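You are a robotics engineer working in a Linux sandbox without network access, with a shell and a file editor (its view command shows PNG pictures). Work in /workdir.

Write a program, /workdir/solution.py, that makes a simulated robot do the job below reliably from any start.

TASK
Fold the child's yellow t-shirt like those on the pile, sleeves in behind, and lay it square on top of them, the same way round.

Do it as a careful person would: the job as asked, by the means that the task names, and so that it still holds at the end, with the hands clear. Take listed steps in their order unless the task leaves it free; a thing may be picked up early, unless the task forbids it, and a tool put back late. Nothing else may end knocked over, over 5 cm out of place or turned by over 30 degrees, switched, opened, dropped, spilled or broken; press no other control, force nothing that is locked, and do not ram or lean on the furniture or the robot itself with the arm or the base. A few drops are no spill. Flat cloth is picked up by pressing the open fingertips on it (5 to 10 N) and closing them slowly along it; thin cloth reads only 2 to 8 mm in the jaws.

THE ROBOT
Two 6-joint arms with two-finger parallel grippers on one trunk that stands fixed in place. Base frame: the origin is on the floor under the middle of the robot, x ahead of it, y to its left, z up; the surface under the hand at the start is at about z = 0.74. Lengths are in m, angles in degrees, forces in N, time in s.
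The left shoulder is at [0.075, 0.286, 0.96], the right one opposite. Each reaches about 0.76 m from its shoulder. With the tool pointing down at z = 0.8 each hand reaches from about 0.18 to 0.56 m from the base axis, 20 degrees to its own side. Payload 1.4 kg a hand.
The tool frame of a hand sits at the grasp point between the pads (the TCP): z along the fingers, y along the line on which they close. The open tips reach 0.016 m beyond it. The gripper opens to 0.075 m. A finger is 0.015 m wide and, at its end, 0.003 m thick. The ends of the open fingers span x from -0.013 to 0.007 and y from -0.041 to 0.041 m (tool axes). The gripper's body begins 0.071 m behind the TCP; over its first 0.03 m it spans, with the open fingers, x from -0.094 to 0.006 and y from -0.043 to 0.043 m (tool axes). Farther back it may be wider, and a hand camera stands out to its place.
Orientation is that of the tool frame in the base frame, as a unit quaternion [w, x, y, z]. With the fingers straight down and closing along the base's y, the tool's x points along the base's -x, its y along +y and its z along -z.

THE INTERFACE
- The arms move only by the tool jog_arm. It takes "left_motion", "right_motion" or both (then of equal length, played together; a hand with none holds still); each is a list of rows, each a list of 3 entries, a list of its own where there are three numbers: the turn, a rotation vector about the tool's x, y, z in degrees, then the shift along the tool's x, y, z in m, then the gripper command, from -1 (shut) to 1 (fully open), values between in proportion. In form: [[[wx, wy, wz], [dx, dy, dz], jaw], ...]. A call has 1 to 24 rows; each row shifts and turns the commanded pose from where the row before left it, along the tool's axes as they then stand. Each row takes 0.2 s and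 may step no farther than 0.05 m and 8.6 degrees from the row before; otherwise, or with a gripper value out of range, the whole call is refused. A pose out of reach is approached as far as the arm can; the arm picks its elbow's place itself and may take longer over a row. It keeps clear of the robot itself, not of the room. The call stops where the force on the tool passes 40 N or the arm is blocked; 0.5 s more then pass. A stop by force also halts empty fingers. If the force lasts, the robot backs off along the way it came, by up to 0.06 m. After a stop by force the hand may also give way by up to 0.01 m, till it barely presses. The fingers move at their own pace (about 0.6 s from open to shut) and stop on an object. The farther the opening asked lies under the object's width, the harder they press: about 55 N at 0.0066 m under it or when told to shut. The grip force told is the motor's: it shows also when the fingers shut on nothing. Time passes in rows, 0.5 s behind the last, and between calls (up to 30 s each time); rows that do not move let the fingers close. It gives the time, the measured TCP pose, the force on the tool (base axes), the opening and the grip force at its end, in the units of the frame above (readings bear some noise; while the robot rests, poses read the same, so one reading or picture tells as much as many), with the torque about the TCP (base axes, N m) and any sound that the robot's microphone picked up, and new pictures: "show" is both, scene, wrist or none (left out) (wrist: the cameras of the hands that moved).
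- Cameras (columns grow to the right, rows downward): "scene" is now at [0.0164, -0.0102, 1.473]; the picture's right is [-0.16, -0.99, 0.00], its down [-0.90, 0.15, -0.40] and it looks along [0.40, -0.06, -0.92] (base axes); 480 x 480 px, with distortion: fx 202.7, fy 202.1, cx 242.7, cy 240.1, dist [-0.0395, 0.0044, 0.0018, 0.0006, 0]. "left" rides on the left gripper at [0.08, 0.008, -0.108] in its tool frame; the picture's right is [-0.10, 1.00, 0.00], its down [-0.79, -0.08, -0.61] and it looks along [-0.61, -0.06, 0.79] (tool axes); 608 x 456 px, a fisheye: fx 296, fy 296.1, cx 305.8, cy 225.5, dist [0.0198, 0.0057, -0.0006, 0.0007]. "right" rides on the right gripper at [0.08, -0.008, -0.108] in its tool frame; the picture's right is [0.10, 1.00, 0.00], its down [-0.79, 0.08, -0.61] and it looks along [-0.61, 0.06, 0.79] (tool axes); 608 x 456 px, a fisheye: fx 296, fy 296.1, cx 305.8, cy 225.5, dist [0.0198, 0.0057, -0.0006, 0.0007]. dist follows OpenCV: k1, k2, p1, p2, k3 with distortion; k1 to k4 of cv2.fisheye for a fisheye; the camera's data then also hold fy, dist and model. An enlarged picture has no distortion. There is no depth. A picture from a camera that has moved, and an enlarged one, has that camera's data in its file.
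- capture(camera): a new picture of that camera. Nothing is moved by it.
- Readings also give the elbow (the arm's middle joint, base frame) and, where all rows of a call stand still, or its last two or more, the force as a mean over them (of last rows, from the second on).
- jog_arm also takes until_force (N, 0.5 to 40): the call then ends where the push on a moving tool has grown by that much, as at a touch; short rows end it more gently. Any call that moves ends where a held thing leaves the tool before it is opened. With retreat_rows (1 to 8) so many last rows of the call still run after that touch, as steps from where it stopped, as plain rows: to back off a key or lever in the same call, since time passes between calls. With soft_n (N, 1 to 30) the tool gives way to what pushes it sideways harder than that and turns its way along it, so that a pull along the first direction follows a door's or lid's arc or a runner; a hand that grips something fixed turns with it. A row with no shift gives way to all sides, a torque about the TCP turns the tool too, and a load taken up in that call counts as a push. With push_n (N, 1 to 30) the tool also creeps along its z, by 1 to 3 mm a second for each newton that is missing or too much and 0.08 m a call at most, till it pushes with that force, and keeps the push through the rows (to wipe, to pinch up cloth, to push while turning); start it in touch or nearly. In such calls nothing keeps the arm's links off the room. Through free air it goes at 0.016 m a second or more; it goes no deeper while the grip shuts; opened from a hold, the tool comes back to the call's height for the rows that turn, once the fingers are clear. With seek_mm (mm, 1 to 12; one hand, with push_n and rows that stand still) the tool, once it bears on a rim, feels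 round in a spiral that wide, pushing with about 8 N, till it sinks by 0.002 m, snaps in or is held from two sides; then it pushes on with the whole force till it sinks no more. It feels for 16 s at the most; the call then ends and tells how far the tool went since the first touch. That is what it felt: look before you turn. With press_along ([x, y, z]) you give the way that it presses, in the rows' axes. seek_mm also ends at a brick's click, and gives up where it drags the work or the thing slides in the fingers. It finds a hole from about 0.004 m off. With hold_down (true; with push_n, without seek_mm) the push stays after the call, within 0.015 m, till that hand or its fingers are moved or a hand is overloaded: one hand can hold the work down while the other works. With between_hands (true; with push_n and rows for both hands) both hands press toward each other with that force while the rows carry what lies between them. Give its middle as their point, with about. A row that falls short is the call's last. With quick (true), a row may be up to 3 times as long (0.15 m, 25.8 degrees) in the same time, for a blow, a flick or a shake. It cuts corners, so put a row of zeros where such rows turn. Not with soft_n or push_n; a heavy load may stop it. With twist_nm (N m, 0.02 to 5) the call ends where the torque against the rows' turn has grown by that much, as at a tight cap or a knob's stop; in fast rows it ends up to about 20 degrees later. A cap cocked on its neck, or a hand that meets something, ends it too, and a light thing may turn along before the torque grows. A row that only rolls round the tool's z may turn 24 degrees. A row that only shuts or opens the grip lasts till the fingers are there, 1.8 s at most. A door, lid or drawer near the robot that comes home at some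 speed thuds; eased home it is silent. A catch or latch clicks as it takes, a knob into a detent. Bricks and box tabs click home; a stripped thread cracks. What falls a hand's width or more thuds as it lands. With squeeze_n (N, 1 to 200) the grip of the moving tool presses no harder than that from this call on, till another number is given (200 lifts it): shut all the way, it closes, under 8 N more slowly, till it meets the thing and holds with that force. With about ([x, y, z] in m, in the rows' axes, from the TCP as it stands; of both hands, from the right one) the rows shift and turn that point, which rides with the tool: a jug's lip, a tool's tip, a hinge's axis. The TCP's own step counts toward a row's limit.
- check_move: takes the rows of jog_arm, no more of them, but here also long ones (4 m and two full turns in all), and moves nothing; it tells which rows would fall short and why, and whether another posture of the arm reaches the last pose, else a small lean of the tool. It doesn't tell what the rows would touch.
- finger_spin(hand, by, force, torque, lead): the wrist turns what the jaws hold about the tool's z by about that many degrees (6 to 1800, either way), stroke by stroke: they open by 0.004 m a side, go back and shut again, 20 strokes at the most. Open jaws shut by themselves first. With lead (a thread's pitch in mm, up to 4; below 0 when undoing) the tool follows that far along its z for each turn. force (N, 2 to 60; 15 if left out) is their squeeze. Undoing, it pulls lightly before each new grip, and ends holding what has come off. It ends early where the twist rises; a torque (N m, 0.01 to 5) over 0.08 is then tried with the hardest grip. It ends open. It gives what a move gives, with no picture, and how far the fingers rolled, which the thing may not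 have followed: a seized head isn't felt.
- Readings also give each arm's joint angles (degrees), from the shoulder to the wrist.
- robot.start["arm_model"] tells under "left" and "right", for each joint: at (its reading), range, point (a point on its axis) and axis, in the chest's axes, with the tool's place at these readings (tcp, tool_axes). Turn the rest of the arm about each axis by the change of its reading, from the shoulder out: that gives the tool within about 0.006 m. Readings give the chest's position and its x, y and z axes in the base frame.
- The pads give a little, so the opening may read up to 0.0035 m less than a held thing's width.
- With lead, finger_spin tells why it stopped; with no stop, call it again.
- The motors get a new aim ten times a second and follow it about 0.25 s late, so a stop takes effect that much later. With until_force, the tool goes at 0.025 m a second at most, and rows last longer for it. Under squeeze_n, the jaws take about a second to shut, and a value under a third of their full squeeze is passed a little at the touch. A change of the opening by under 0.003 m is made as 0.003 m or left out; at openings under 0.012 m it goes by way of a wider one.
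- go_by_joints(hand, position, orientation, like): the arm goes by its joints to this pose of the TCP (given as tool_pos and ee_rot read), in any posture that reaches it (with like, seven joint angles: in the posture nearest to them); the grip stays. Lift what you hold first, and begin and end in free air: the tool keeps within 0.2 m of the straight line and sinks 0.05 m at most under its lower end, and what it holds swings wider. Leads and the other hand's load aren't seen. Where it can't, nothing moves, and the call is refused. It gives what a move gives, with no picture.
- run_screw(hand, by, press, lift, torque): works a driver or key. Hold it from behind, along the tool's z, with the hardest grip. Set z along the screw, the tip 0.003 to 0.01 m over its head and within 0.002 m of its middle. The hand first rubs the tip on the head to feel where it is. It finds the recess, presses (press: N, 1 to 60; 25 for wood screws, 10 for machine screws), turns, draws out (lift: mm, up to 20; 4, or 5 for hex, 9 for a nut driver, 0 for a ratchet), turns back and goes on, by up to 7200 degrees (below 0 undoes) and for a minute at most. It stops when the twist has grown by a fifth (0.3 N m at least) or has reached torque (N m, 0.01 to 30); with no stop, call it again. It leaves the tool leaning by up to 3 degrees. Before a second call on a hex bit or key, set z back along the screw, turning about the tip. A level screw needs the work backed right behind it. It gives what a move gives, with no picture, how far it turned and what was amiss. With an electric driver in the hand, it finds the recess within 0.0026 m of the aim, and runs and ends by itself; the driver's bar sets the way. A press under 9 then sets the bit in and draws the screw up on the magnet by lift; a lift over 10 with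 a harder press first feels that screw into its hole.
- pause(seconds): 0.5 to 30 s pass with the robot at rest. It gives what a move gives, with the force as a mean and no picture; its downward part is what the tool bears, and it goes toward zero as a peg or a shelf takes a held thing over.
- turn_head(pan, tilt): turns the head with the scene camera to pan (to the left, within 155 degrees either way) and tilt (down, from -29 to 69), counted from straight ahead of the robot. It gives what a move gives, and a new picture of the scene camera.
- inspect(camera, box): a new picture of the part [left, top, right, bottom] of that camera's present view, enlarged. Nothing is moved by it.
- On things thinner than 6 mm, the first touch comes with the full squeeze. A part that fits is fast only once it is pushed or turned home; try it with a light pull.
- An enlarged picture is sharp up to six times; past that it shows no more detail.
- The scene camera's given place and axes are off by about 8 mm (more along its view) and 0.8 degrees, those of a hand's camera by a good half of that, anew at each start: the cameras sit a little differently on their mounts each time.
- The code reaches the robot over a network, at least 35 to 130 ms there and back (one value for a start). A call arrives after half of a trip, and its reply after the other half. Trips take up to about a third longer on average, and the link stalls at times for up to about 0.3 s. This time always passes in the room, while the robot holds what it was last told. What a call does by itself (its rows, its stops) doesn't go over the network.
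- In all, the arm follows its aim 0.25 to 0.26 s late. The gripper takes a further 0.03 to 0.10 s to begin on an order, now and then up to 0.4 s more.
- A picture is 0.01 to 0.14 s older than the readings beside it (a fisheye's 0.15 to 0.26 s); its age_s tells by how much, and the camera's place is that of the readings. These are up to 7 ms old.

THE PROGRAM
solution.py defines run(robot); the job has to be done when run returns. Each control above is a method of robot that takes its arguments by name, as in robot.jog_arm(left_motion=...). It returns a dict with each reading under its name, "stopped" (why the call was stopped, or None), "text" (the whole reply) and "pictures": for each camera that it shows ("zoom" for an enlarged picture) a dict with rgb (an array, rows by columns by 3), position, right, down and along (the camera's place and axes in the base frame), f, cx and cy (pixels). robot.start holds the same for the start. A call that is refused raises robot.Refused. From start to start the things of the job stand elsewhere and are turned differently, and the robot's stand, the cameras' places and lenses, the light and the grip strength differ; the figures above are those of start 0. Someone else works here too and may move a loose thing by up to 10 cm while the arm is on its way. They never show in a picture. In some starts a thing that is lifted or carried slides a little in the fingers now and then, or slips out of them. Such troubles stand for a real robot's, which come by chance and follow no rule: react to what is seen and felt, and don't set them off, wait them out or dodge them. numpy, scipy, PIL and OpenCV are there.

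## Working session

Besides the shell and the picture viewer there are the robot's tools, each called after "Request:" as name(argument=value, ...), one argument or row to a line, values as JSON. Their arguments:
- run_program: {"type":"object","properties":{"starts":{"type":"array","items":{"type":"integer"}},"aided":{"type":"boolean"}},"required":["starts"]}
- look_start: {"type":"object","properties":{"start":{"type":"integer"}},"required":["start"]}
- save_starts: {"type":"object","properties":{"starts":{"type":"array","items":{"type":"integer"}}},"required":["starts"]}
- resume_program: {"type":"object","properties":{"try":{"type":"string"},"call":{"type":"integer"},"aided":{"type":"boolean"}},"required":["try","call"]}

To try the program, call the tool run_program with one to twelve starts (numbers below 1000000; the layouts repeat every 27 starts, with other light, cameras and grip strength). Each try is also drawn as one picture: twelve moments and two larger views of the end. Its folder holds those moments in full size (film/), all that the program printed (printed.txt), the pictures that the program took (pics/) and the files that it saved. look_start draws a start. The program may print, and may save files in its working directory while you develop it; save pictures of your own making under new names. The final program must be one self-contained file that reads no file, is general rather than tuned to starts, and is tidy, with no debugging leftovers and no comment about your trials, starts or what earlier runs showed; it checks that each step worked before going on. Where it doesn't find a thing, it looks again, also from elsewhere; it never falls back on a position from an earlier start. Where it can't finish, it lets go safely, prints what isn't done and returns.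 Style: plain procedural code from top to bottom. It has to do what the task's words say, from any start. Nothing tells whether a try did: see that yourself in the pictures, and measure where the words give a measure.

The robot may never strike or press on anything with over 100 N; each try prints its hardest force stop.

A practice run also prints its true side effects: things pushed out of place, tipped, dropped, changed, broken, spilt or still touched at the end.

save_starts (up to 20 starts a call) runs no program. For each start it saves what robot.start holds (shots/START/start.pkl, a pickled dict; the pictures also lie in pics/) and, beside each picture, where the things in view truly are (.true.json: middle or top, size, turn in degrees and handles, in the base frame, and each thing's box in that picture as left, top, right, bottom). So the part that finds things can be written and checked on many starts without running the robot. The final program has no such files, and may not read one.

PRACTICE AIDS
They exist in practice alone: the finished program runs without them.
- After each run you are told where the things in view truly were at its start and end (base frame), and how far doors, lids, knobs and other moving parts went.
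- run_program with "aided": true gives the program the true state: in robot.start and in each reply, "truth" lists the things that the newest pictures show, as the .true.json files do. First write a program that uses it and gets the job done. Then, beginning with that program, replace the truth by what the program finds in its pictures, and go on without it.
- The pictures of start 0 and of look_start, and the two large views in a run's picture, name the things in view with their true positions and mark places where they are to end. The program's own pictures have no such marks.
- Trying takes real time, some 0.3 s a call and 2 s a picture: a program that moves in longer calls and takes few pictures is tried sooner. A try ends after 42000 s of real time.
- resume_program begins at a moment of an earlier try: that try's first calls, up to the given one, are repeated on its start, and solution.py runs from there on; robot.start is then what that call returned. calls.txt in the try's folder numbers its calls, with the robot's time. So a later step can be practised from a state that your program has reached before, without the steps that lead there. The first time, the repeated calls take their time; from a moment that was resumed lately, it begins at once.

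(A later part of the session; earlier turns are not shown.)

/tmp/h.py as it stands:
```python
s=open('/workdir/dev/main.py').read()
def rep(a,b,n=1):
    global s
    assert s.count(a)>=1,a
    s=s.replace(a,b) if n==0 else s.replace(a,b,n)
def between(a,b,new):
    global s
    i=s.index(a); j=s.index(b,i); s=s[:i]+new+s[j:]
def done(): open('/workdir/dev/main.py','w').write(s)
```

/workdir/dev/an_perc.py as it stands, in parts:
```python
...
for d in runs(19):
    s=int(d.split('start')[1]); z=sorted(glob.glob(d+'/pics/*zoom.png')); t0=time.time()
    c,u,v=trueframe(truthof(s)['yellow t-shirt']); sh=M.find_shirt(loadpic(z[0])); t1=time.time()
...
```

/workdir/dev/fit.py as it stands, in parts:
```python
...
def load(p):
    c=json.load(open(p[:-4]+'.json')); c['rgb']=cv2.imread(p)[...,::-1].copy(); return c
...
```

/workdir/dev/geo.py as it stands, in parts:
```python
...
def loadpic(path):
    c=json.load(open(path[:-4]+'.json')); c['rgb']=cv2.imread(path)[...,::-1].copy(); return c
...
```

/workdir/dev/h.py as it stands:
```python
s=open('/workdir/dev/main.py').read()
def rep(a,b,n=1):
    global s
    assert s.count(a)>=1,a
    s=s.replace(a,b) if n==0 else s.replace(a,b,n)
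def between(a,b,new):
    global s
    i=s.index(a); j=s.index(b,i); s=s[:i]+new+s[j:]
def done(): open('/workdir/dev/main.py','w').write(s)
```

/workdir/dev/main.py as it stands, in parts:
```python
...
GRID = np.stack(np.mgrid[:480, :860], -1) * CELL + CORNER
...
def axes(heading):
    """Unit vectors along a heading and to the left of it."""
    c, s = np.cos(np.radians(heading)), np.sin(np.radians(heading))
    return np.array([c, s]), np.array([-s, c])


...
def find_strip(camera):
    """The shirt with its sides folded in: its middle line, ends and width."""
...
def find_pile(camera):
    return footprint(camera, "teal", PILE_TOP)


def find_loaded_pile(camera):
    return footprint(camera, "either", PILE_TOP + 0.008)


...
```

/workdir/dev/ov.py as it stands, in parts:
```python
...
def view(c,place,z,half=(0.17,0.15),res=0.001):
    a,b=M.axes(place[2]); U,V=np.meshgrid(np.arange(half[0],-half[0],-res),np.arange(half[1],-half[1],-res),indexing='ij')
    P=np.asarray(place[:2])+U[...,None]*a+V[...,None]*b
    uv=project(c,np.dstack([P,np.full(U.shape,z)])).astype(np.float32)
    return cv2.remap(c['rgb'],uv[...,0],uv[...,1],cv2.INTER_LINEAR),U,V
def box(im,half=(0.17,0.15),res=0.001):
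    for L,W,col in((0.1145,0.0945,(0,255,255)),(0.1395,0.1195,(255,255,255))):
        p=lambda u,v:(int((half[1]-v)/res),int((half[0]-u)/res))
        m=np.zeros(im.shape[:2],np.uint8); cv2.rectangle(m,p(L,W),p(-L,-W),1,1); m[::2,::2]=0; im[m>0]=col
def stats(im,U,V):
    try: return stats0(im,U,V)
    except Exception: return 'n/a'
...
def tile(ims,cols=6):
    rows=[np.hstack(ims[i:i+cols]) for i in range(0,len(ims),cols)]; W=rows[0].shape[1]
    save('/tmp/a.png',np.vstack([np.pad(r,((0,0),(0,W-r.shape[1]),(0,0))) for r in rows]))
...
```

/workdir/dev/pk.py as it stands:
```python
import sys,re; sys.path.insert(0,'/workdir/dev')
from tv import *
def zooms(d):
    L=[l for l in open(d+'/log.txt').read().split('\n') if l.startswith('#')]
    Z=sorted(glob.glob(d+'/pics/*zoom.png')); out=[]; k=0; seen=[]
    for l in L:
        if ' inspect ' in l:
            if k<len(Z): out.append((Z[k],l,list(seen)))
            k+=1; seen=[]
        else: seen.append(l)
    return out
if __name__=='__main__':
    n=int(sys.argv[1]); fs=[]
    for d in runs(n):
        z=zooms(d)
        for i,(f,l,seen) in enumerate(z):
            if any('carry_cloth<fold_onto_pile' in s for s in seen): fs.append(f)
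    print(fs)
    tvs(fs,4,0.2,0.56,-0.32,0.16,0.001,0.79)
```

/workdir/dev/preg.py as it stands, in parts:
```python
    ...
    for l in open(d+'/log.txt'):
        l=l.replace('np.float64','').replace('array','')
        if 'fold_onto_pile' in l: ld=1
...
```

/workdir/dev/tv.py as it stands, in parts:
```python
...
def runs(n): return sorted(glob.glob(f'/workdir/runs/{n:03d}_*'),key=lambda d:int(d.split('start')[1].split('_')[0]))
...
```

View /tmp/a.png

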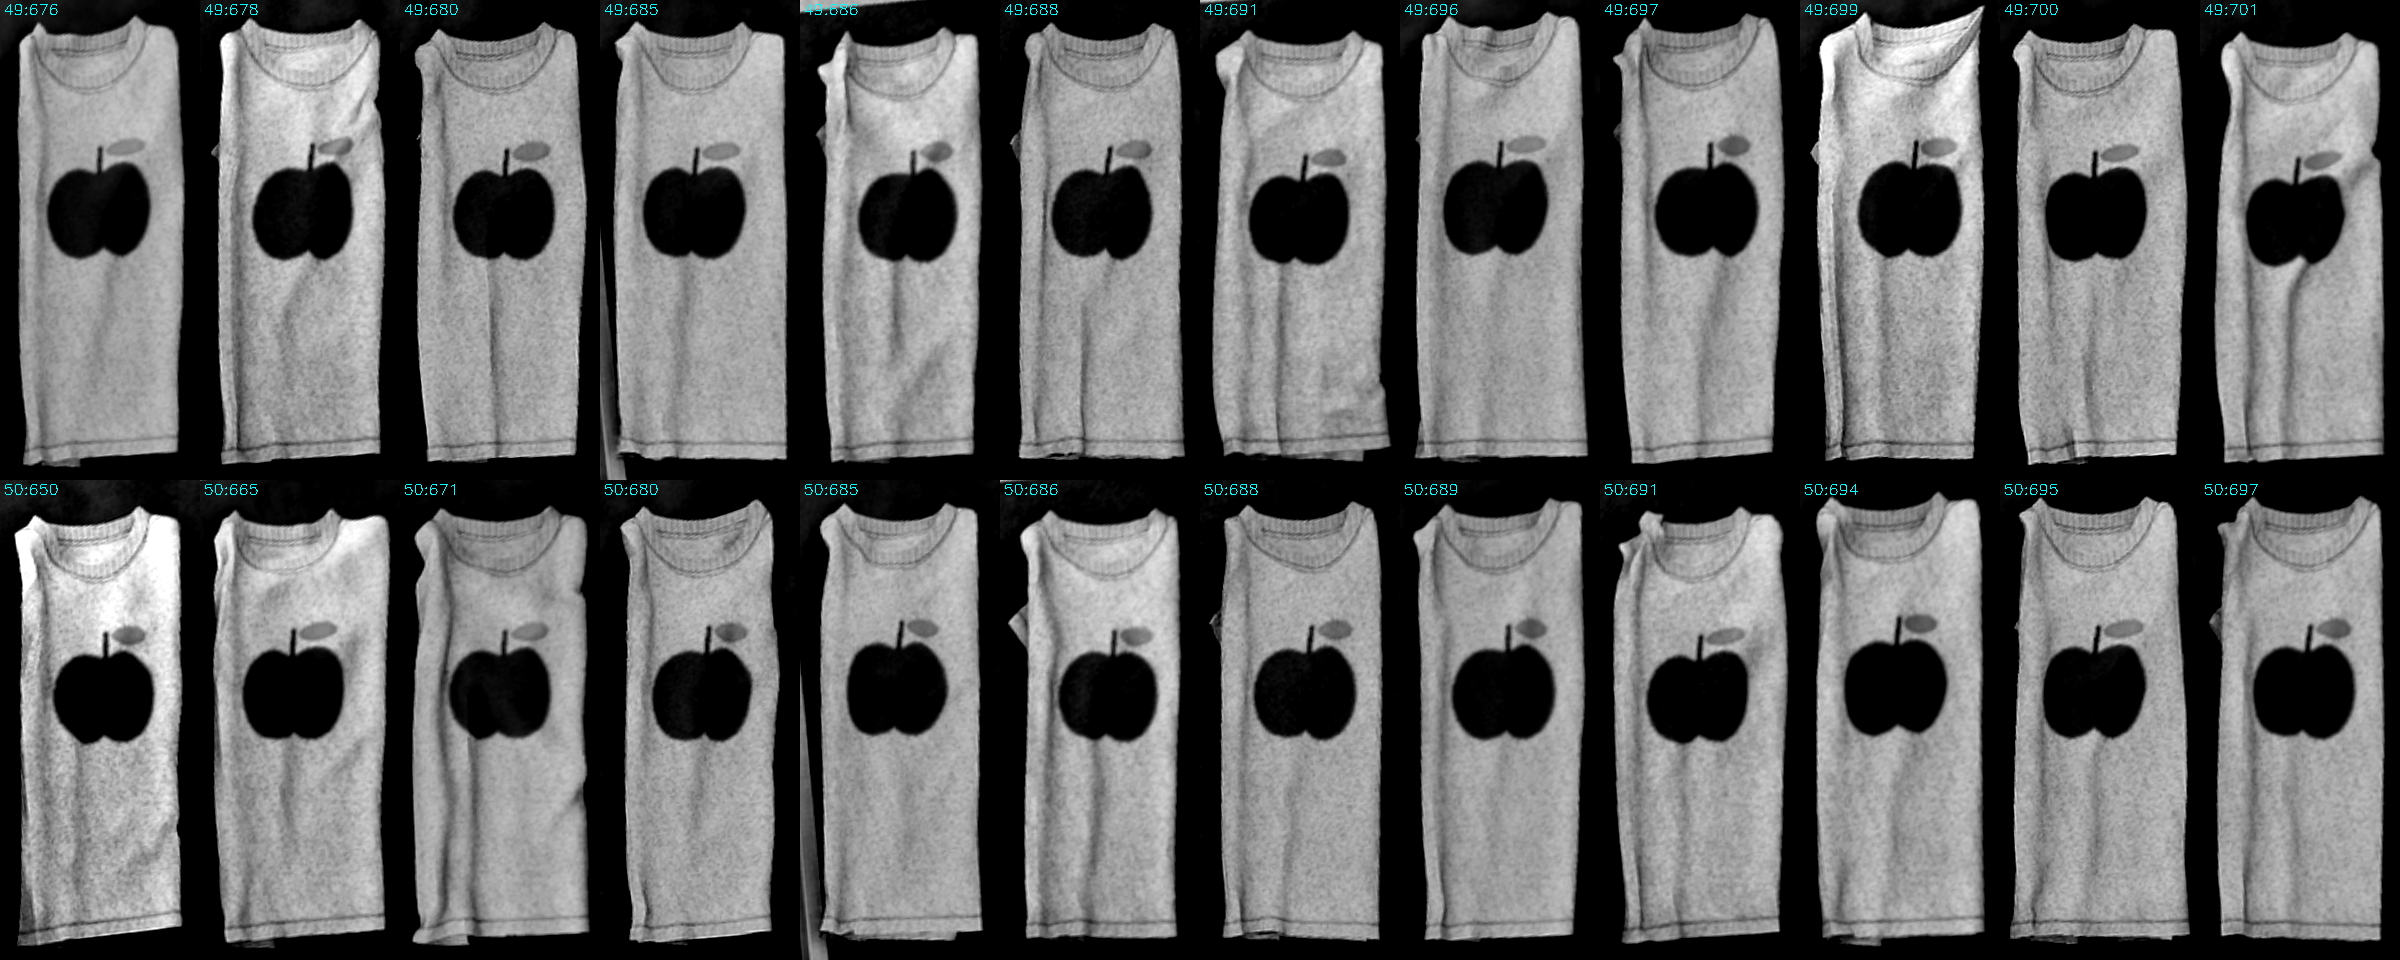

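```bash
cd /workdir; cat > dev/truth.py <<'EOF'
TR={('049','676'):(0.451,-0.358,0.441,-0.399,0.458,-0.374),('049','678'):(0.451,-0.428,0.453,-0.468,0.447,-0.438),('049','680'):(0.571,-0.343,0.569,-0.368,0.548,-0.354),
('049','685'):(0.643,-0.357,0.585,-0.399,0.625,-0.356),('049','686'):(0.473,-0.516,0.496,-0.532,0.495,-0.539),('049','688'):(0.521,-0.436,0.501,-0.5,0.484,-0.451),
('049','691'):(0.526,-0.476,0.512,-0.555,0.513,-0.533),('049','696'):(0.409,-0.375,0.407,-0.418,0.418,-0.375),('049','697'):(0.466,-0.456,0.456,-0.451,0.445,-0.491),
('049','699'):(0.502,-0.471,0.482,-0.49,0.475,-0.501),('049','700'):(0.469,-0.445,0.436,-0.468,0.464,-0.438),('049','701'):(0.587,-0.466,0.553,-0.515,0.567,-0.459),
('050','665'):(0.616,-0.457,0.605,-0.517,0.617,-0.485),('050','671'):(0.474,-0.235,0.459,-0.302,0.481,-0.241),('050','691'):(0.545,-0.501,0.536,-0.54,0.54,-0.509),
('050','688'):(0.526,-0.449,0.514,-0.476,0.509,-0.443),('050','680'):(0.553,-0.353,0.538,-0.352,0.531,-0.342),('050','686'):(0.523,-0.532,0.525,-0.563,0.51,-0.558),
('050','697'):(0.45,-0.423,0.441,-0.464,0.433,-0.442),('050','685'):(0.65,-0.339,0.616,-0.386,0.632,-0.366),('050','689'):(0.518,-0.272,0.506,-0.303,0.511,-0.28),
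('050','694'):(0.621,-0.307,0.62,-0.354,0.602,-0.299),('050','695'):(0.487,-0.454,0.453,-0.516,0.469,-0.449),('050','650'):(0.487,-0.34,0.505,-0.389,0.514,-0.384)}
EOF
cat > dev/reg.py <<'EOF'
import pickle,sys; sys.path.insert(0,'/workdir/dev')
from ov import *
from truth import TR
num=lambda l:[float(x) for x in re.findall(r'-?\d+\.?\d*',l)]
D=[a for a in pickle.load(open('/tmp/cal3.pkl','rb')) if a['kind']=='strip']; rows=[]
for key in sorted(TR):
    d=f'/workdir/runs/{key[0]}_start{key[1]}'; L=open(d+'/log.txt').read().split('\n'); t=np.reshape(TR[key],(3,2))
    hd=num([l for l in L if '> look_at_pile' in l][-1])[2]; a,b=M.axes(hd); off=(t[:2].mean(0)-t[2])
    z=zooms(d); s=M.find_strip(loadpic([x for x in z if 'look_at_strip' in x[1]][-1][0])); A,B=M.axes(s['heading']); u,v=(s['points']-s['hem'])@A,(s['points']-s['hem'])@B
    vs=np.linspace(-0.05,0.05,9); hem=-np.degrees(np.polyfit(vs,[u[abs(v-x)<0.005].min() for x in vs],1)[0])
    mid=lambda u0:np.percentile(v[abs(u-u0)<0.015],[1,99]).mean()
    ap=M.GRID[s['motif']+M.BLUR<0]; apv=((ap-s['hem'])@B).mean()
    pi=[i for i,l in enumerate(L) if 'pinch<take<take_middle' in l and 'set_jaws' not in l]; g={}; e={}
    for p,q in zip(pi[1::3],pi[2::3]):
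        for j in (1,2):
            if L[p+j].startswith('     ') and L[p+j][5] in 'lr': g[L[p+j][5]]=num(L[p+j]); e[L[p+j][5]]=num(L[q+j])
    f={}
    for h in M.HANDS:
        x=[x for x in D if (x['run'],x['start'])==key and x['h']==h][-1]; sh=x['e'][1][0]; tip=x['R']@M.TIP
        f[h[0]+'u']=(np.array(g[h[0]][:2])+tip[:2]+sh[:2]-s['hem'])@A*1000; f[h[0]+'v']=(np.array(g[h[0]][:2])+tip[:2]+sh[:2]-s['hem'])@B*1000
        f[h[0]+'cmd']=f[h[0]+'u']-np.array(g[h[0]][3:5])@A
        f[h[0]+'z']=(e[h[0]][2]+tip[2]+sh[2]-(0.7395 if h=='left' else 0.7479))*1000; f[h[0]+'w']=e[h[0]][-1]; f[h[0]+'slide']=np.array(e[h[0]][3:5])@A; f[h[0]+'ez']=sh[2]*1000
    r=dict(off=off@b*1000,stag=f['ru']-f['lu'],stagcmd=f['rcmd']-f['lcmd'],hem=hem,bend=(mid(0.03)+mid(s['length']-0.07)-2*mid(s['length']/2))*1000,apv=apv*1000,dw=(s['widths'][0]-s['widths'][-1])*1000,**{k:f[k] for k in('lz','rz','lw','rw','rslide','rez','lv','rv')})
    rows.append(r); print(*key,' '.join(f'{k} {x:+.0f}' for k,x in r.items()))
import pickle; pickle.dump(rows,open('/tmp/reg.pkl','wb'))
y=np.array([r['off'] for r in rows]); print('off mean',y.mean().round(1),'sd',y.std().round(1),'049',y[:12].std().round(1),'050',y[12:24].mean().round(1),y[12:24].std().round(1))
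K=[k for k in rows[0] if k!='off']; print({k:round(np.corrcoef(y,[r[k] for r in rows])[0,1],2) for k in K})
import itertools
res=[]
for n in (1,2,3):
    for c in itertools.combinations(K,n):
        X=np.array([[r[k] for k in c]+[1] for r in rows]); H=X@np.linalg.pinv(X); loo=(y-H@y)/(1-np.diag(H)); res.append((np.sqrt(np.mean(loo**2)).round(1),c,(np.linalg.pinv(X)@y).round(2)))
for x in sorted(res,key=lambda x:x[0])[:8]: print(x)
EOF
python3 dev/reg.py | sed 's/np.float64//g'
```

```text
049 676 off -4 stag +28 stagcmd +24 hem +8 bend -0 apv +1 dw -6 lz -2 rz +4 lw +8 rw +4 rslide +12 rez -7 lv -58 rv +69
049 678 off -11 stag +20 stagcmd +21 hem +4 bend -1 apv -3 dw +1 lz +5 rz +1 lw +3 rw +3 rslide +10 rez -7 lv -79 rv +78
049 680 off -11 stag +40 stagcmd +40 hem +4 bend +3 apv -4 dw -12 lz -2 rz +3 lw +6 rw +3 rslide +16 rez +3 lv -79 rv +72
049 685 off -24 stag +38 stagcmd +36 hem -0 bend -1 apv +6 dw +4 lz +1 rz -3 lw +3 rw +5 rslide +14 rez -7 lv -81 rv +76
049 686 off +18 stag +17 stagcmd +19 hem +5 bend +1 apv -8 dw -13 lz +2 rz +2 lw +6 rw +4 rslide +14 rez -2 lv -68 rv +73
049 688 off -8 stag +33 stagcmd +29 hem +0 bend -2 apv -2 dw +9 lz +2 rz -2 lw +4 rw +3 rslide +15 rez +8 lv -74 rv +74
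049 691 off +18 stag +22 stagcmd +19 hem +0 bend -4 apv +1 dw +5 lz -1 rz -1 lw +3 rw +4 rslide +10 rez -11 lv -75 rv +77
049 696 off -21 stag +27 stagcmd +21 hem +1 bend -7 apv +5 dw +7 lz +5 rz +4 lw +6 rw +8 rslide +8 rez -13 lv -74 rv +65
049 697 off +40 stag +12 stagcmd +19 hem +5 bend +4 apv -6 dw -20 lz +2 rz +2 lw +6 rw +5 rslide +15 rez +7 lv -80 rv +67
049 699 off +27 stag +9 stagcmd +15 hem -0 bend -2 apv -10 dw -4 lz +4 rz +1 lw +7 rw +3 rslide +13 rez +0 lv -68 rv +80
049 700 off -22 stag +26 stagcmd +27 hem +6 bend +4 apv +5 dw -11 lz -1 rz -0 lw +6 rw +3 rslide +15 rez -7 lv -76 rv +79
049 701 off -28 stag +20 stagcmd +24 hem +3 bend -6 apv +6 dw +4 lz -13 rz +4 lw +4 rw +6 rslide +9 rez -3 lv -72 rv +75
050 650 off +26 stag +35 stagcmd +24 hem +10 bend -2 apv -4 dw +0 lz -1 rz -5 lw +7 rw +3 rslide +5 rez -29 lv -75 rv +69
050 665 off -2 stag +22 stagcmd +24 hem +10 bend -3 apv +6 dw -12 lz -2 rz -2 lw +4 rw +3 rslide +16 rez -3 lv -74 rv +79
050 671 off -25 stag +39 stagcmd +25 hem +5 bend -6 apv -0 dw +4 lz +1 rz +8 lw +7 rw +7 rslide +6 rez -17 lv -77 rv +74
050 680 off -15 stag +27 stagcmd +25 hem +6 bend +0 apv -1 dw -10 lz -1 rz -1 lw +6 rw +5 rslide +15 rez -1 lv -71 rv +66
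050 685 off +4 stag +27 stagcmd +25 hem +1 bend -1 apv +5 dw +10 lz +5 rz -5 lw +7 rw +4 rslide +15 rez -9 lv -74 rv +71
050 686 off +8 stag +24 stagcmd +24 hem +1 bend -1 apv -8 dw -5 lz +2 rz -1 lw +3 rw +6 rslide +11 rez -5 lv -73 rv +71
050 688 off -15 stag +25 stagcmd +24 hem -1 bend -2 apv -5 dw -0 lz +4 rz -1 lw +4 rw +3 rslide +13 rez +8 lv -73 rv +73
050 689 off -7 stag +26 stagcmd +25 hem +2 bend +5 apv -4 dw -17 lz -0 rz -1 lw +3 rw +4 rslide +15 rez -6 lv -77 rv +71
050 691 off -11 stag +24 stagcmd +25 hem +4 bend -3 apv +2 dw -6 lz -3 rz -4 lw +3 rw +3 rslide +9 rez -14 lv -79 rv +79
050 694 off -36 stag +26 stagcmd +24 hem +7 bend -5 apv +6 dw +1 lz -2 rz +2 lw +6 rw +4 rslide +7 rez -5 lv -77 rv +75
050 695 off -35 stag +32 stagcmd +24 hem +2 bend +2 apv +6 dw +17 lz -0 rz -2 lw +3 rw +4 rslide +9 rez -15 lv -80 rv +73
050 697 off +3 stag +19 stagcmd +26 hem -2 bend -2 apv -4 dw +0 lz +2 rz +3 lw +5 rw +3 rslide +14 rez +7 lv -76 rv +78
off mean -5.4 sd 19.7 049 21.3 050 -8.7 17.4
{'stag': (-0.53), 'stagcmd': (-0.44), 'hem': (0.02), 'bend': (0.24), 'apv': (-0.68), 'dw': (-0.41), 'lz': (0.28), 'rz': (-0.19), 'lw': (0.21), 'rw': (-0.21), 'rslide': (0.21), 'rez': (0.11), 'lv': (0.23), 'rv': (-0.1)}
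((14.5), ('stag', 'apv', 'rz'), array([-0.9, -2.2, -1.6, 17.1]))
((14.7), ('stagcmd', 'apv', 'rz'), array([-1.3 , -2.39, -1.71, 25.86]))
((14.8), ('stagcmd', 'apv', 'rw'), array([-1.25, -2.26, -2.59, 35.43]))
((14.9), ('stagcmd', 'apv'), array([-1.17, -2.35, 22.47]))
((15.0), ('stag', 'apv'), array([-0.85, -2.16, 15.75]))
((15.0), ('apv', 'rz', 'lw'), array([ -2.59,  -1.9 ,   2.76, -19.67]))
((15.1), ('stag', 'apv', 'rw'), array([-0.81, -2.14, -1.4 , 20.59]))
((15.1), ('stagcmd', 'apv', 'dw'), array([-1.21, -2.05, -0.38, 22.84]))
```

```bash
cd /workdir; cp dev/main.py solution.py; awk 'length>120' solution.py; python3 -m pyflakes solution.py 2>&1 | head; grep -n "open(\|print(\|import " solution.py; sed -n 17,40p solution.py; head -5 runs/050_start650/calls.txt | cut -c1-200; grep -n inspect runs/050_start650/calls.txt | cut -c1-60 | tr '\n' '|'; grep -n "^#.*inspect" runs/050_start650/log.txt | cut -d' ' -f1,3 | tr '\n' '|'
```

```text
python3.13: No module named pyflakes
17:import cv2
18:import numpy as np
19:from scipy.ndimage import gaussian_filter, map_coordinates
20:from scipy.optimize import least_squares
21:from scipy.spatial.transform import Rotation
416:def footprint(camera, colour, top):
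446:    return footprint(camera, "teal", PILE_TOP)
450:    return footprint(camera, "either", PILE_TOP + 0.008)
1104:            print(f"Not done: the shirt is on the pile, but differs from it by {100 * offset:.1f} cm.")
1106:            print("Done: the shirt is folded and lies square on the pile.")
1108:        print(f"Not done: {left_to_do} ({trouble}).")
1112:            print(f"The hands could not be taken away ({refusal}).")
import cv2
import numpy as np
from scipy.ndimage import gaussian_filter, map_coordinates
from scipy.optimize import least_squares
from scipy.spatial.transform import Rotation

HANDS = ("left", "right")
SIDE = {"left": 1, "right": -1}
UP = np.array([0.0, 0.0, 1.0])
TIP = np.array([-0.003, 0.0, 0.016])  # middle of the fingertips, tool frame
EYE = np.array([0.08, 0.0, -0.108])   # the hand's camera, tool frame
NAIL = np.array([0.005, 0.0021, 0.015])  # a fingertip's end as that camera sees it, beyond half the opening
BODY = np.array([[x, y, -0.071] for x in (-0.094, 0.006) for y in (-0.043, 0.043)])
TABLE = 0.742                         # height of cloth lying flat
PILE_TOP = 0.782
STAND = 0.2                           # a low hand keeps ahead of this x, clear of the robot's stand
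GYRATION = 0.089                      # radius at which the table's friction holds the pile

# Openings of the jaws.
FULL = 0.075
PINCH = 0.05          # from which cloth is pinched up
BOTH_LAYERS = 0.0027  # the least with front and back between them
EMPTY = 0.0008

1 1.2 s turn_head
2 4.8 s jog_arm
3 4.9 s inspect
4 10.7 s jog_arm
5 11.4 s jog_arm
3:3 4.9 s inspect|28:28 53.8 s inspect|29:29 54.0 s inspect|30:30 54.4 s inspect|43:43 87.8 s inspect|58:58 123.0 s inspect|70:70 145.2 s inspect|81:81 170.8 s inspect|92:92 195.8 s inspect|94:94 197.4 s inspect|100:100 210.1 s inspect|101:101 210.3 s inspect|102:102 210.6 s inspect|103:103 211.0 s inspect|119:119 248.5 s inspect|131:131 272.8 s inspect|142:142 295.6 s inspect|154:154 324.4 s inspect|169:169 356.8 s inspect|181:181 382.6 s inspect|194:194 408.5 s inspect|195:195 408.9 s inspect|5:#3 look<search<take_hem|74:#28 look<search<look_at_strip|76:#29 look<search|78:#30 look<slide_pile<bring_pile|106:#43 look<search<look_at_pile|140:#58 look<search<look_at_pile|168:#70 look<search<look_at_pile|196:#81 look<search<look_at_strip|228:#92 look<trailing<fold_onto_pile|234:#94 look<trailing<fold_onto_pile|252:#100 look<search<packet_offset|254:#101 look<search<look_at_pile|257:#102 look<search<look_at_pile|260:#103 look<slide_pile<return_pile|294:#119 look<search<look_at_pile|322:#131 look<search<look_at_pile|348:#142 look<search<look_at_pile|376:#154 look<search<look_at_pile|410:#169 look<search<look_at_pile|438:#181 look<search<look_at_pile|469:#194 look<search<look_at_pile|473:#195 look|
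```

```bash
cd /workdir; cat > /tmp/e.py <<'EOF'
exec(open('/workdir/dev/h.py').read())
between('TIP = np.array','# Openings of the jaws.','''TIP = np.array([-0.003, 0.0, 0.016])     # middle of the fingertips, tool frame
EYE = np.array([0.08, 0.0, -0.108])      # the hand's camera, tool frame
NAIL = np.array([0.005, 0.0021, 0.015])  # a fingertip's end as that camera sees it, beyond half the opening
BODY = np.array([[x, y, -0.071] for x in (-0.094, 0.006) for y in (-0.043, 0.043)])
TABLE = 0.742     # height of cloth lying flat
PILE_TOP = 0.782
STAND = 0.2       # a low hand keeps ahead of this x, clear of the robot's stand
GYRATION = 0.089  # radius at which the table's friction holds the pile

''')
done()
EOF
python3 /tmp/e.py; cp dev/main.py solution.py; cp dev/main.py dev/main_051.py; python3 dev/dry2.py 0 -e 2>&1 | tail -2; md5sum solution.py
cat > dev/fin.py <<'EOF'
import sys; sys.path.insert(0,'/workdir/dev')
from ov import *
A=[];B=[]
for n in map(int,sys.argv[1:]):
  for d in runs(n):
    C=[int(l.split()[0]) for l in open(d+'/calls.txt') if 'inspect' in l]; Z=sorted(glob.glob(d+'/pics/*zoom.png')); s=d.split('start')[1]
    k=[i for i in range(len(C)-3) if C[i+3]-C[i]==3]
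    if not k: print(s,'no packet picture'); continue
    k=k[-1]; pile=next(p for p in (M.find_pile(loadpic(Z[i])) for i in range(k-4,0,-1)) if p and p['length']>0.2)
    im,U,V=view(loadpic(Z[k]),pile['place'],0.795); print(s,'fold',stats(im,U,V)); box(im); cv2.putText(im,s+' fold',(3,14),0,0.5,(0,255,255),1); A.append(im)
    p0=M.find_loaded_pile(loadpic(Z[k]))['place']; off=np.r_[np.array(M.axes(pile['place'][2]))@(p0-pile['place'])[:2],p0[2]-pile['place'][2]]
    c=loadpic(Z[-1]); p=M.find_loaded_pile(c)['place'].copy(); p[2]-=off[2]; p[:2]-=off[:2]@np.array(M.axes(p[2]))
    im,U,V=view(c,p,0.795); print(s,'end ',stats(im,U,V)); box(im); cv2.putText(im,s+' end',(3,14),0,0.5,(0,255,255),1); B.append(im)
tile(B); import shutil; shutil.copy('/tmp/a.png','/tmp/end.png'); tile(A)
EOF
python3 dev/fin.py 50 | head -4
```

```text
Done: the shirt is folded and lies square on the pile.
0 [ 0.41 -0.52] 10 t 248 bad 0  7
a1737a5cf2aa72c87164b0c77e3bd649  solution.py
650 fold u -110..123 v 118..-85 L 233 W 203 fold l/r -109 -100 sides@fold [ 93. -84.] @sh [111. -83.] apple v -1
650 end  u -106..119 v 128..-91 L 225 W 219 fold l/r -104 -100 sides@fold [103. -87.] @sh [122. -83.] apple v -2
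665 fold u -114..112 v 96..-101 L 226 W 197 fold l/r -110 -114 sides@fold [ 91. -92.] @sh [  95. -100.] apple v 3
665 end  u -118..106 v 102..-102 L 224 W 204 fold l/r -116 -115 sides@fold [ 95. -94.] @sh [ 100. -100.] apple v 0
```

Request:
run_program(
  starts=[27000,27002,27004,27006,27008,27010,27012,27014,27016,27018,27020,27022],
)

```text
start 27000: the program ran to its end; ended at 428 s after 202 calls; force stops 0; side effects: none; picture: runs/051_start27000/film.png
truly, at the start (base frame, m): yellow t-shirt middle [0.4, -0.06, 0.742], its own corners (two of the hem, then the upper outer ends) [[0.169, 0.107, 0.742], [0.168, -0.226, 0.742], [0.514, -0.313, 0.743], [0.515, 0.192, 0.743]], the middle of its top edge [0.603, -0.06, 0.742], 100% lying open; folded teal t-shirt middle [0.407, -0.523, 0.771], turned -80.0 degrees; folded white t-shirt middle [0.418, -0.511, 0.75], turned -83.0 degrees
truly, at the end (base frame, m): yellow t-shirt middle [0.405, -0.519, 0.794], its own corners (two of the hem, then the upper outer ends) [[0.514, -0.526, 0.793], [0.504, -0.562, 0.79], [0.449, -0.474, 0.79], [0.43, -0.586, 0.799]], the middle of its top edge [0.515, -0.521, 0.797], 26% lying open; folded teal t-shirt middle [0.406, -0.52, 0.771], turned -97.0 degrees; folded white t-shirt middle [0.412, -0.525, 0.75], turned -97.0 degrees
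Done: the shirt is folded and lies square on the pile.

start 27002: the program ran to its end; ended at 408 s after 188 calls; force stops 0; side effects: none; picture: runs/051_start27002/film.png
truly, at the start (base frame, m): yellow t-shirt middle [0.499, -0.017, 0.742], its own corners (two of the hem, then the upper outer ends) [[0.278, 0.162, 0.742], [0.258, -0.17, 0.742], [0.599, -0.276, 0.743], [0.628, 0.228, 0.743]], the middle of its top edge [0.702, -0.029, 0.742], 100% lying open
truly, at the end (base frame, m): yellow t-shirt middle [0.432, -0.433, 0.792], its own corners (two of the hem, then the upper outer ends) [[0.526, -0.358, 0.78], [0.548, -0.436, 0.781], [0.448, -0.397, 0.792], [0.466, -0.48, 0.803]], the middle of its top edge [0.528, -0.388, 0.79], 27% lying open; folded teal t-shirt middle [0.421, -0.457, 0.771], turned -79.0 degrees; folded white t-shirt middle [0.429, -0.445, 0.75], turned -78.0 degrees
Not done: the shirt is on the pile, but differs from it by 2.8 cm.

start 27004: the program ran to its end; ended at 337 s after 153 calls; force stops 0; side effects: none; picture: runs/051_start27004/film.png
truly, at the start (base frame, m): yellow t-shirt middle [0.421, -0.012, 0.742], its own corners (two of the hem, then the upper outer ends) [[0.193, 0.16, 0.742], [0.186, -0.173, 0.742], [0.53, -0.267, 0.743], [0.541, 0.237, 0.743]], the middle of its top edge [0.624, -0.017, 0.742], 100% lying open; folded teal t-shirt middle [0.422, -0.437, 0.771], turned -105.0 degrees; folded white t-shirt middle [0.432, -0.436, 0.75], turned -108.0 degrees
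truly, at the end (base frame, m): yellow t-shirt middle [0.412, -0.422, 0.794], its own corners (two of the hem, then the upper outer ends) [[0.538, -0.428, 0.79], [0.507, -0.479, 0.792], [0.454, -0.377, 0.792], [0.422, -0.488, 0.796]], the middle of its top edge [0.513, -0.426, 0.792], 27% lying open; folded teal t-shirt middle [0.413, -0.425, 0.771], turned -102.0 degrees; folded white t-shirt middle [0.42, -0.43, 0.75], turned -104.0 degrees
Done: the shirt is folded and lies square on the pile.

start 27006: the program ran to its end; ended at 364 s after 170 calls; force stops 0; side effects: none; picture: runs/051_start27006/film.png
truly, at the start (base frame, m): yellow t-shirt middle [0.461, -0.007, 0.742], its own corners (two of the hem, then the upper outer ends) [[0.226, 0.154, 0.742], [0.234, -0.179, 0.742], [0.582, -0.256, 0.743], [0.57, 0.248, 0.743]], the middle of its top edge [0.664, -0.002, 0.742], 100% lying open; folded teal t-shirt middle [0.361, -0.461, 0.771], turned -101.0 degrees; folded white t-shirt middle [0.371, -0.463, 0.75], turned -104.0 degrees
truly, at the end (base frame, m): yellow t-shirt middle [0.343, -0.445, 0.795], its own corners (two of the hem, then the upper outer ends) [[0.457, -0.456, 0.792], [0.431, -0.488, 0.792], [0.399, -0.413, 0.791], [0.348, -0.508, 0.802]], the middle of its top edge [0.454, -0.45, 0.796], 26% lying open; folded teal t-shirt middle [0.358, -0.452, 0.771], turned -106.0 degrees; folded white t-shirt middle [0.361, -0.452, 0.75], turned -108.0 degrees
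Done: the shirt is folded and lies square on the pile.

start 27008: the program ran to its end; ended at 354 s after 174 calls; force stops 0; side effects: none; picture: runs/051_start27008/film.png
truly, at the start (base frame, m): yellow t-shirt middle [0.451, 0.04, 0.742], its own corners (two of the hem, then the upper outer ends) [[0.21, 0.192, 0.742], [0.231, -0.14, 0.742], [0.581, -0.204, 0.743], [0.55, 0.299, 0.743]], the middle of its top edge [0.654, 0.053, 0.742], 100% lying open; folded teal t-shirt middle [0.35, -0.418, 0.771], turned -79.0 degrees; folded white t-shirt middle [0.361, -0.406, 0.75], turned -82.0 degrees
truly, at the end (base frame, m): yellow t-shirt middle [0.348, -0.396, 0.795], its own corners (two of the hem, then the upper outer ends) [[0.455, -0.364, 0.797], [0.46, -0.408, 0.79], [0.394, -0.338, 0.791], [0.378, -0.447, 0.8]], the middle of its top edge [0.449, -0.374, 0.797], 26% lying open; folded teal t-shirt middle [0.349, -0.403, 0.771], turned -86.0 degrees; folded white t-shirt middle [0.357, -0.4, 0.75], turned -89.0 degrees
Done: the shirt is folded and lies square on the pile.

start 27010: the program ran to its end; ended at 558 s after 282 calls; force stops 0; side effects: none; picture: runs/051_start27010/film.png
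truly, at the start (base frame, m): yellow t-shirt middle [0.556, 0.097, 0.742], its own corners (two of the hem, then the upper outer ends) [[0.318, 0.254, 0.742], [0.332, -0.078, 0.742], [0.681, -0.15, 0.743], [0.66, 0.354, 0.742]], the middle of its top edge [0.759, 0.106, 0.742], 100% lying open; folded teal t-shirt middle [0.554, -0.328, 0.771], turned -111.0 degrees; folded white t-shirt middle [0.563, -0.325, 0.75], turned -114.0 degrees
truly, at the end (base frame, m): yellow t-shirt middle [0.542, -0.328, 0.795], its own corners (two of the hem, then the upper outer ends) [[0.665, -0.345, 0.794], [0.637, -0.388, 0.792], [0.587, -0.293, 0.79], [0.552, -0.397, 0.797]], the middle of its top edge [0.643, -0.334, 0.798], 27% lying open
Done: the shirt is folded and lies square on the pile.

start 27012: the program ran to its end; ended at 382 s after 177 calls; force stops 0; side effects: none; picture: runs/051_start27012/film.png
truly, at the start (base frame, m): yellow t-shirt middle [0.419, -0.058, 0.742], its own corners (two of the hem, then the upper outer ends) [[0.202, 0.127, 0.742], [0.175, -0.204, 0.742], [0.513, -0.318, 0.743], [0.554, 0.185, 0.743]], the middle of its top edge [0.621, -0.074, 0.742], 100% lying open; folded teal t-shirt middle [0.321, -0.515, 0.771], turned -104.0 degrees; folded white t-shirt middle [0.331, -0.515, 0.75], turned -106.0 degrees
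truly, at the end (base frame, m): yellow t-shirt middle [0.317, -0.491, 0.795], its own corners (two of the hem, then the upper outer ends) [[0.44, -0.477, 0.786], [0.407, -0.542, 0.791], [0.347, -0.466, 0.795], [0.313, -0.564, 0.799]], the middle of its top edge [0.417, -0.521, 0.791], 26% lying open; folded teal t-shirt middle [0.317, -0.496, 0.771], turned -105.0 degrees; folded white t-shirt middle [0.321, -0.501, 0.75], turned -107.0 degrees
Done: the shirt is folded and lies square on the pile.

start 27014: the program ran to its end; ended at 340 s after 161 calls; force stops 0; side effects: none; picture: runs/051_start27014/film.png
truly, at the start (base frame, m): yellow t-shirt middle [0.443, 0.071, 0.742], its own corners (two of the hem, then the upper outer ends) [[0.217, 0.244, 0.742], [0.207, -0.089, 0.742], [0.55, -0.185, 0.743], [0.564, 0.32, 0.743]], the middle of its top edge [0.646, 0.065, 0.742], 100% lying open; folded teal t-shirt middle [0.434, -0.3, 0.771], turned -87.0 degrees; folded white t-shirt middle [0.445, -0.294, 0.75], turned -90.0 degrees
truly, at the end (base frame, m): yellow t-shirt middle [0.425, -0.304, 0.796], its own corners (two of the hem, then the upper outer ends) [[0.515, -0.233, 0.792], [0.509, -0.26, 0.792], [0.479, -0.229, 0.793], [0.444, -0.354, 0.794]], the middle of its top edge [0.519, -0.257, 0.79], 24% lying open
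Done: the shirt is folded and lies square on the pile.

start 27016: the program ran to its end; ended at 381 s after 175 calls; force stops 0; side effects: none; picture: runs/051_start27016/film.png
truly, at the start (base frame, m): yellow t-shirt middle [0.496, -0.105, 0.742], its own corners (two of the hem, then the upper outer ends) [[0.265, 0.063, 0.742], [0.264, -0.27, 0.742], [0.609, -0.358, 0.743], [0.612, 0.147, 0.743]], the middle of its top edge [0.699, -0.106, 0.742], 100% lying open; folded teal t-shirt middle [0.443, -0.538, 0.771], turned -94.0 degrees; folded white t-shirt middle [0.453, -0.539, 0.75], turned -97.0 degrees
truly, at the end (base frame, m): yellow t-shirt middle [0.428, -0.537, 0.795], its own corners (two of the hem, then the upper outer ends) [[0.538, -0.52, 0.794], [0.529, -0.56, 0.79], [0.454, -0.496, 0.791], [0.451, -0.593, 0.803]], the middle of its top edge [0.538, -0.535, 0.795], 26% lying open; folded teal t-shirt middle [0.438, -0.536, 0.771], turned -95.0 degrees; folded white t-shirt middle [0.445, -0.544, 0.75], turned -98.0 degrees
Done: the shirt is folded and lies square on the pile.

start 27018: the program ran to its end; ended at 417 s after 189 calls; force stops 0; side effects: none; picture: runs/051_start27018/film.png
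truly, at the start (base frame, m): yellow t-shirt middle [0.512, -0.112, 0.742], its own corners (two of the hem, then the upper outer ends) [[0.287, 0.063, 0.742], [0.275, -0.27, 0.742], [0.617, -0.369, 0.743], [0.636, 0.136, 0.743]], the middle of its top edge [0.715, -0.12, 0.742], 100% lying open; folded teal t-shirt middle [0.532, -0.52, 0.771], turned -110.0 degrees; folded white t-shirt middle [0.541, -0.518, 0.75], turned -112.0 degrees
truly, at the end (base frame, m): yellow t-shirt middle [0.505, -0.517, 0.795], its own corners (two of the hem, then the upper outer ends) [[0.609, -0.554, 0.789], [0.59, -0.57, 0.793], [0.562, -0.485, 0.791], [0.523, -0.572, 0.799]], the middle of its top edge [0.613, -0.525, 0.796], 27% lying open; folded teal t-shirt middle [0.509, -0.513, 0.771], turned -105.0 degrees; folded white t-shirt middle [0.515, -0.519, 0.75], turned -105.0 degrees
Done: the shirt is folded and lies square on the pile.

start 27020: the program ran to its end; ended at 375 s after 176 calls; force stops 0; side effects: none; picture: runs/051_start27020/film.png
truly, at the start (base frame, m): yellow t-shirt middle [0.436, -0.069, 0.742], its own corners (two of the hem, then the upper outer ends) [[0.205, 0.098, 0.742], [0.204, -0.235, 0.742], [0.55, -0.321, 0.743], [0.552, 0.183, 0.743]], the middle of its top edge [0.639, -0.069, 0.742], 100% lying open; folded teal t-shirt middle [0.367, -0.455, 0.771], turned -95.0 degrees; folded white t-shirt middle [0.377, -0.457, 0.75], turned -98.0 degrees
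truly, at the end (base frame, m): yellow t-shirt middle [0.334, -0.446, 0.794], its own corners (two of the hem, then the upper outer ends) [[0.449, -0.434, 0.786], [0.423, -0.485, 0.791], [0.39, -0.405, 0.792], [0.358, -0.51, 0.798]], the middle of its top edge [0.445, -0.438, 0.79], 26% lying open; folded teal t-shirt middle [0.349, -0.458, 0.771], turned -93.0 degrees; folded white t-shirt middle [0.355, -0.462, 0.75], turned -95.0 degrees
Done: the shirt is folded and lies square on the pile.

start 27022: the program ran to its end; ended at 409 s after 189 calls; force stops 0; side effects: none; picture: runs/051_start27022/film.png
truly, at the start (base frame, m): yellow t-shirt middle [0.446, -0.074, 0.742], its own corners (two of the hem, then the upper outer ends) [[0.223, 0.103, 0.742], [0.207, -0.229, 0.742], [0.548, -0.332, 0.743], [0.573, 0.172, 0.743]], the middle of its top edge [0.649, -0.084, 0.742], 100% lying open; folded teal t-shirt middle [0.365, -0.42, 0.771], turned -113.0 degrees; folded white t-shirt middle [0.374, -0.415, 0.75], turned -116.0 degrees
truly, at the end (base frame, m): yellow t-shirt middle [0.363, -0.407, 0.795], its own corners (two of the hem, then the upper outer ends) [[0.436, -0.477, 0.789], [0.437, -0.481, 0.795], [0.439, -0.386, 0.79], [0.359, -0.468, 0.796]], the middle of its top edge [0.451, -0.466, 0.798], 25% lying open; folded teal t-shirt middle [0.365, -0.41, 0.771], turned -121.0 degrees; folded white t-shirt middle [0.367, -0.407, 0.75], turned -120.0 degrees
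Done: the shirt is folded and lies square on the pile.
```

```bash
cd /workdir; md5sum solution.py; python3 dev/fin.py 51
```

```text
a1737a5cf2aa72c87164b0c77e3bd649  solution.py
27000 fold u -113..120 v 97..-99 L 233 W 196 fold l/r -104 -112 sides@fold [ 92. -88.] @sh [ 95. -98.] apple v 7
27000 end  u -112..119 v 101..-100 L 231 W 201 fold l/r -108 -109 sides@fold [ 96. -90.] @sh [ 99. -98.] apple v 6
27002 fold u -108..114 v 114..-88 L 222 W 202 fold l/r -103 -103 sides@fold [106. -85.] @sh [113. -86.] apple v 14
27002 end  u -100..127 v 119..-91 L 227 W 210 fold l/r -100 -87 sides@fold [113. -90.] @sh [118. -81.] apple v 12
27004 fold u -114..123 v 100..-99 L 237 W 199 fold l/r -104 -114 sides@fold [ 90. -86.] @sh [ 99. -97.] apple v 9
27004 end  u -111..121 v 100..-101 L 232 W 201 fold l/r -103 -109 sides@fold [ 91. -84.] @sh [  97. -100.] apple v 10
27006 fold u -120..113 v 106..-95 L 233 W 201 fold l/r -120 -116 sides@fold [ 87. -90.] @sh [105. -90.] apple v 0
27006 end  u -127..111 v 105..-95 L 238 W 200 fold l/r -127 -117 sides@fold [ 84. -91.] @sh [102. -90.] apple v -4
27008 fold u -112..121 v 106..-91 L 233 W 197 fold l/r -112 -105 sides@fold [ 84. -88.] @sh [105. -89.] apple v -7
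27008 end  u -112..120 v 112..-93 L 232 W 205 fold l/r -112 -100 sides@fold [ 86. -93.] @sh [108. -88.] apple v -11
27010 fold u -113..113 v 97..-95 L 226 W 192 fold l/r -113 -109 sides@fold [ 81. -94.] @sh [ 96. -90.] apple v -5
27010 end  u -121..110 v 94..-98 L 231 W 192 fold l/r -118 -112 sides@fold [ 71. -98.] @sh [ 93. -94.] apple v -6
27012 fold u -111..116 v 103..-97 L 227 W 200 fold l/r -103 -111 sides@fold [ 93. -77.] @sh [ 99. -95.] apple v 8
27012 end  u -108..113 v 102..-95 L 221 W 197 fold l/r -106 -106 sides@fold [ 92. -75.] @sh [ 99. -93.] apple v 5
27014 fold u -112..115 v 88..-92 L 227 W 180 fold l/r -112 -99 sides@fold [ 70. -80.] @sh [ 81. -91.] apple v -11
27014 end  u -113..110 v 95..-91 L 223 W 186 fold l/r -113 -96 sides@fold [ 68. -85.] @sh [ 88. -90.] apple v -17
27016 fold u -122..113 v 98..-104 L 235 W 202 fold l/r -122 -109 sides@fold [  73. -104.] @sh [ 97. -96.] apple v -12
27016 end  u -129..109 v 107..-107 L 238 W 214 fold l/r -129 -106 sides@fold [  75. -105.] @sh [104. -96.] apple v -18
27018 fold u -115..117 v 105..-107 L 232 W 212 fold l/r -102 -115 sides@fold [ 82. -91.] @sh [ 104. -105.] apple v -1
27018 end  u -111..111 v 105..-107 L 222 W 212 fold l/r -104 -109 sides@fold [ 81. -89.] @sh [ 103. -104.] apple v -2
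27020 fold u -128..112 v 108..-96 L 240 W 204 fold l/r -109 -128 sides@fold [101. -80.] @sh [106. -95.] apple v 14
27020 end  u -126..103 v 110..-94 L 229 W 204 fold l/r -119 -125 sides@fold [ 99. -81.] @sh [106. -93.] apple v 14
27022 fold u -116..124 v 97..-108 L 240 W 205 fold l/r -98 -116 sides@fold [ 91. -76.] @sh [  93. -105.] apple v 3
27022 end  u -114..124 v 92..-109 L 238 W 201 fold l/r -102 -113 sides@fold [ 91. -74.] @sh [  91. -105.] apple v 8
```

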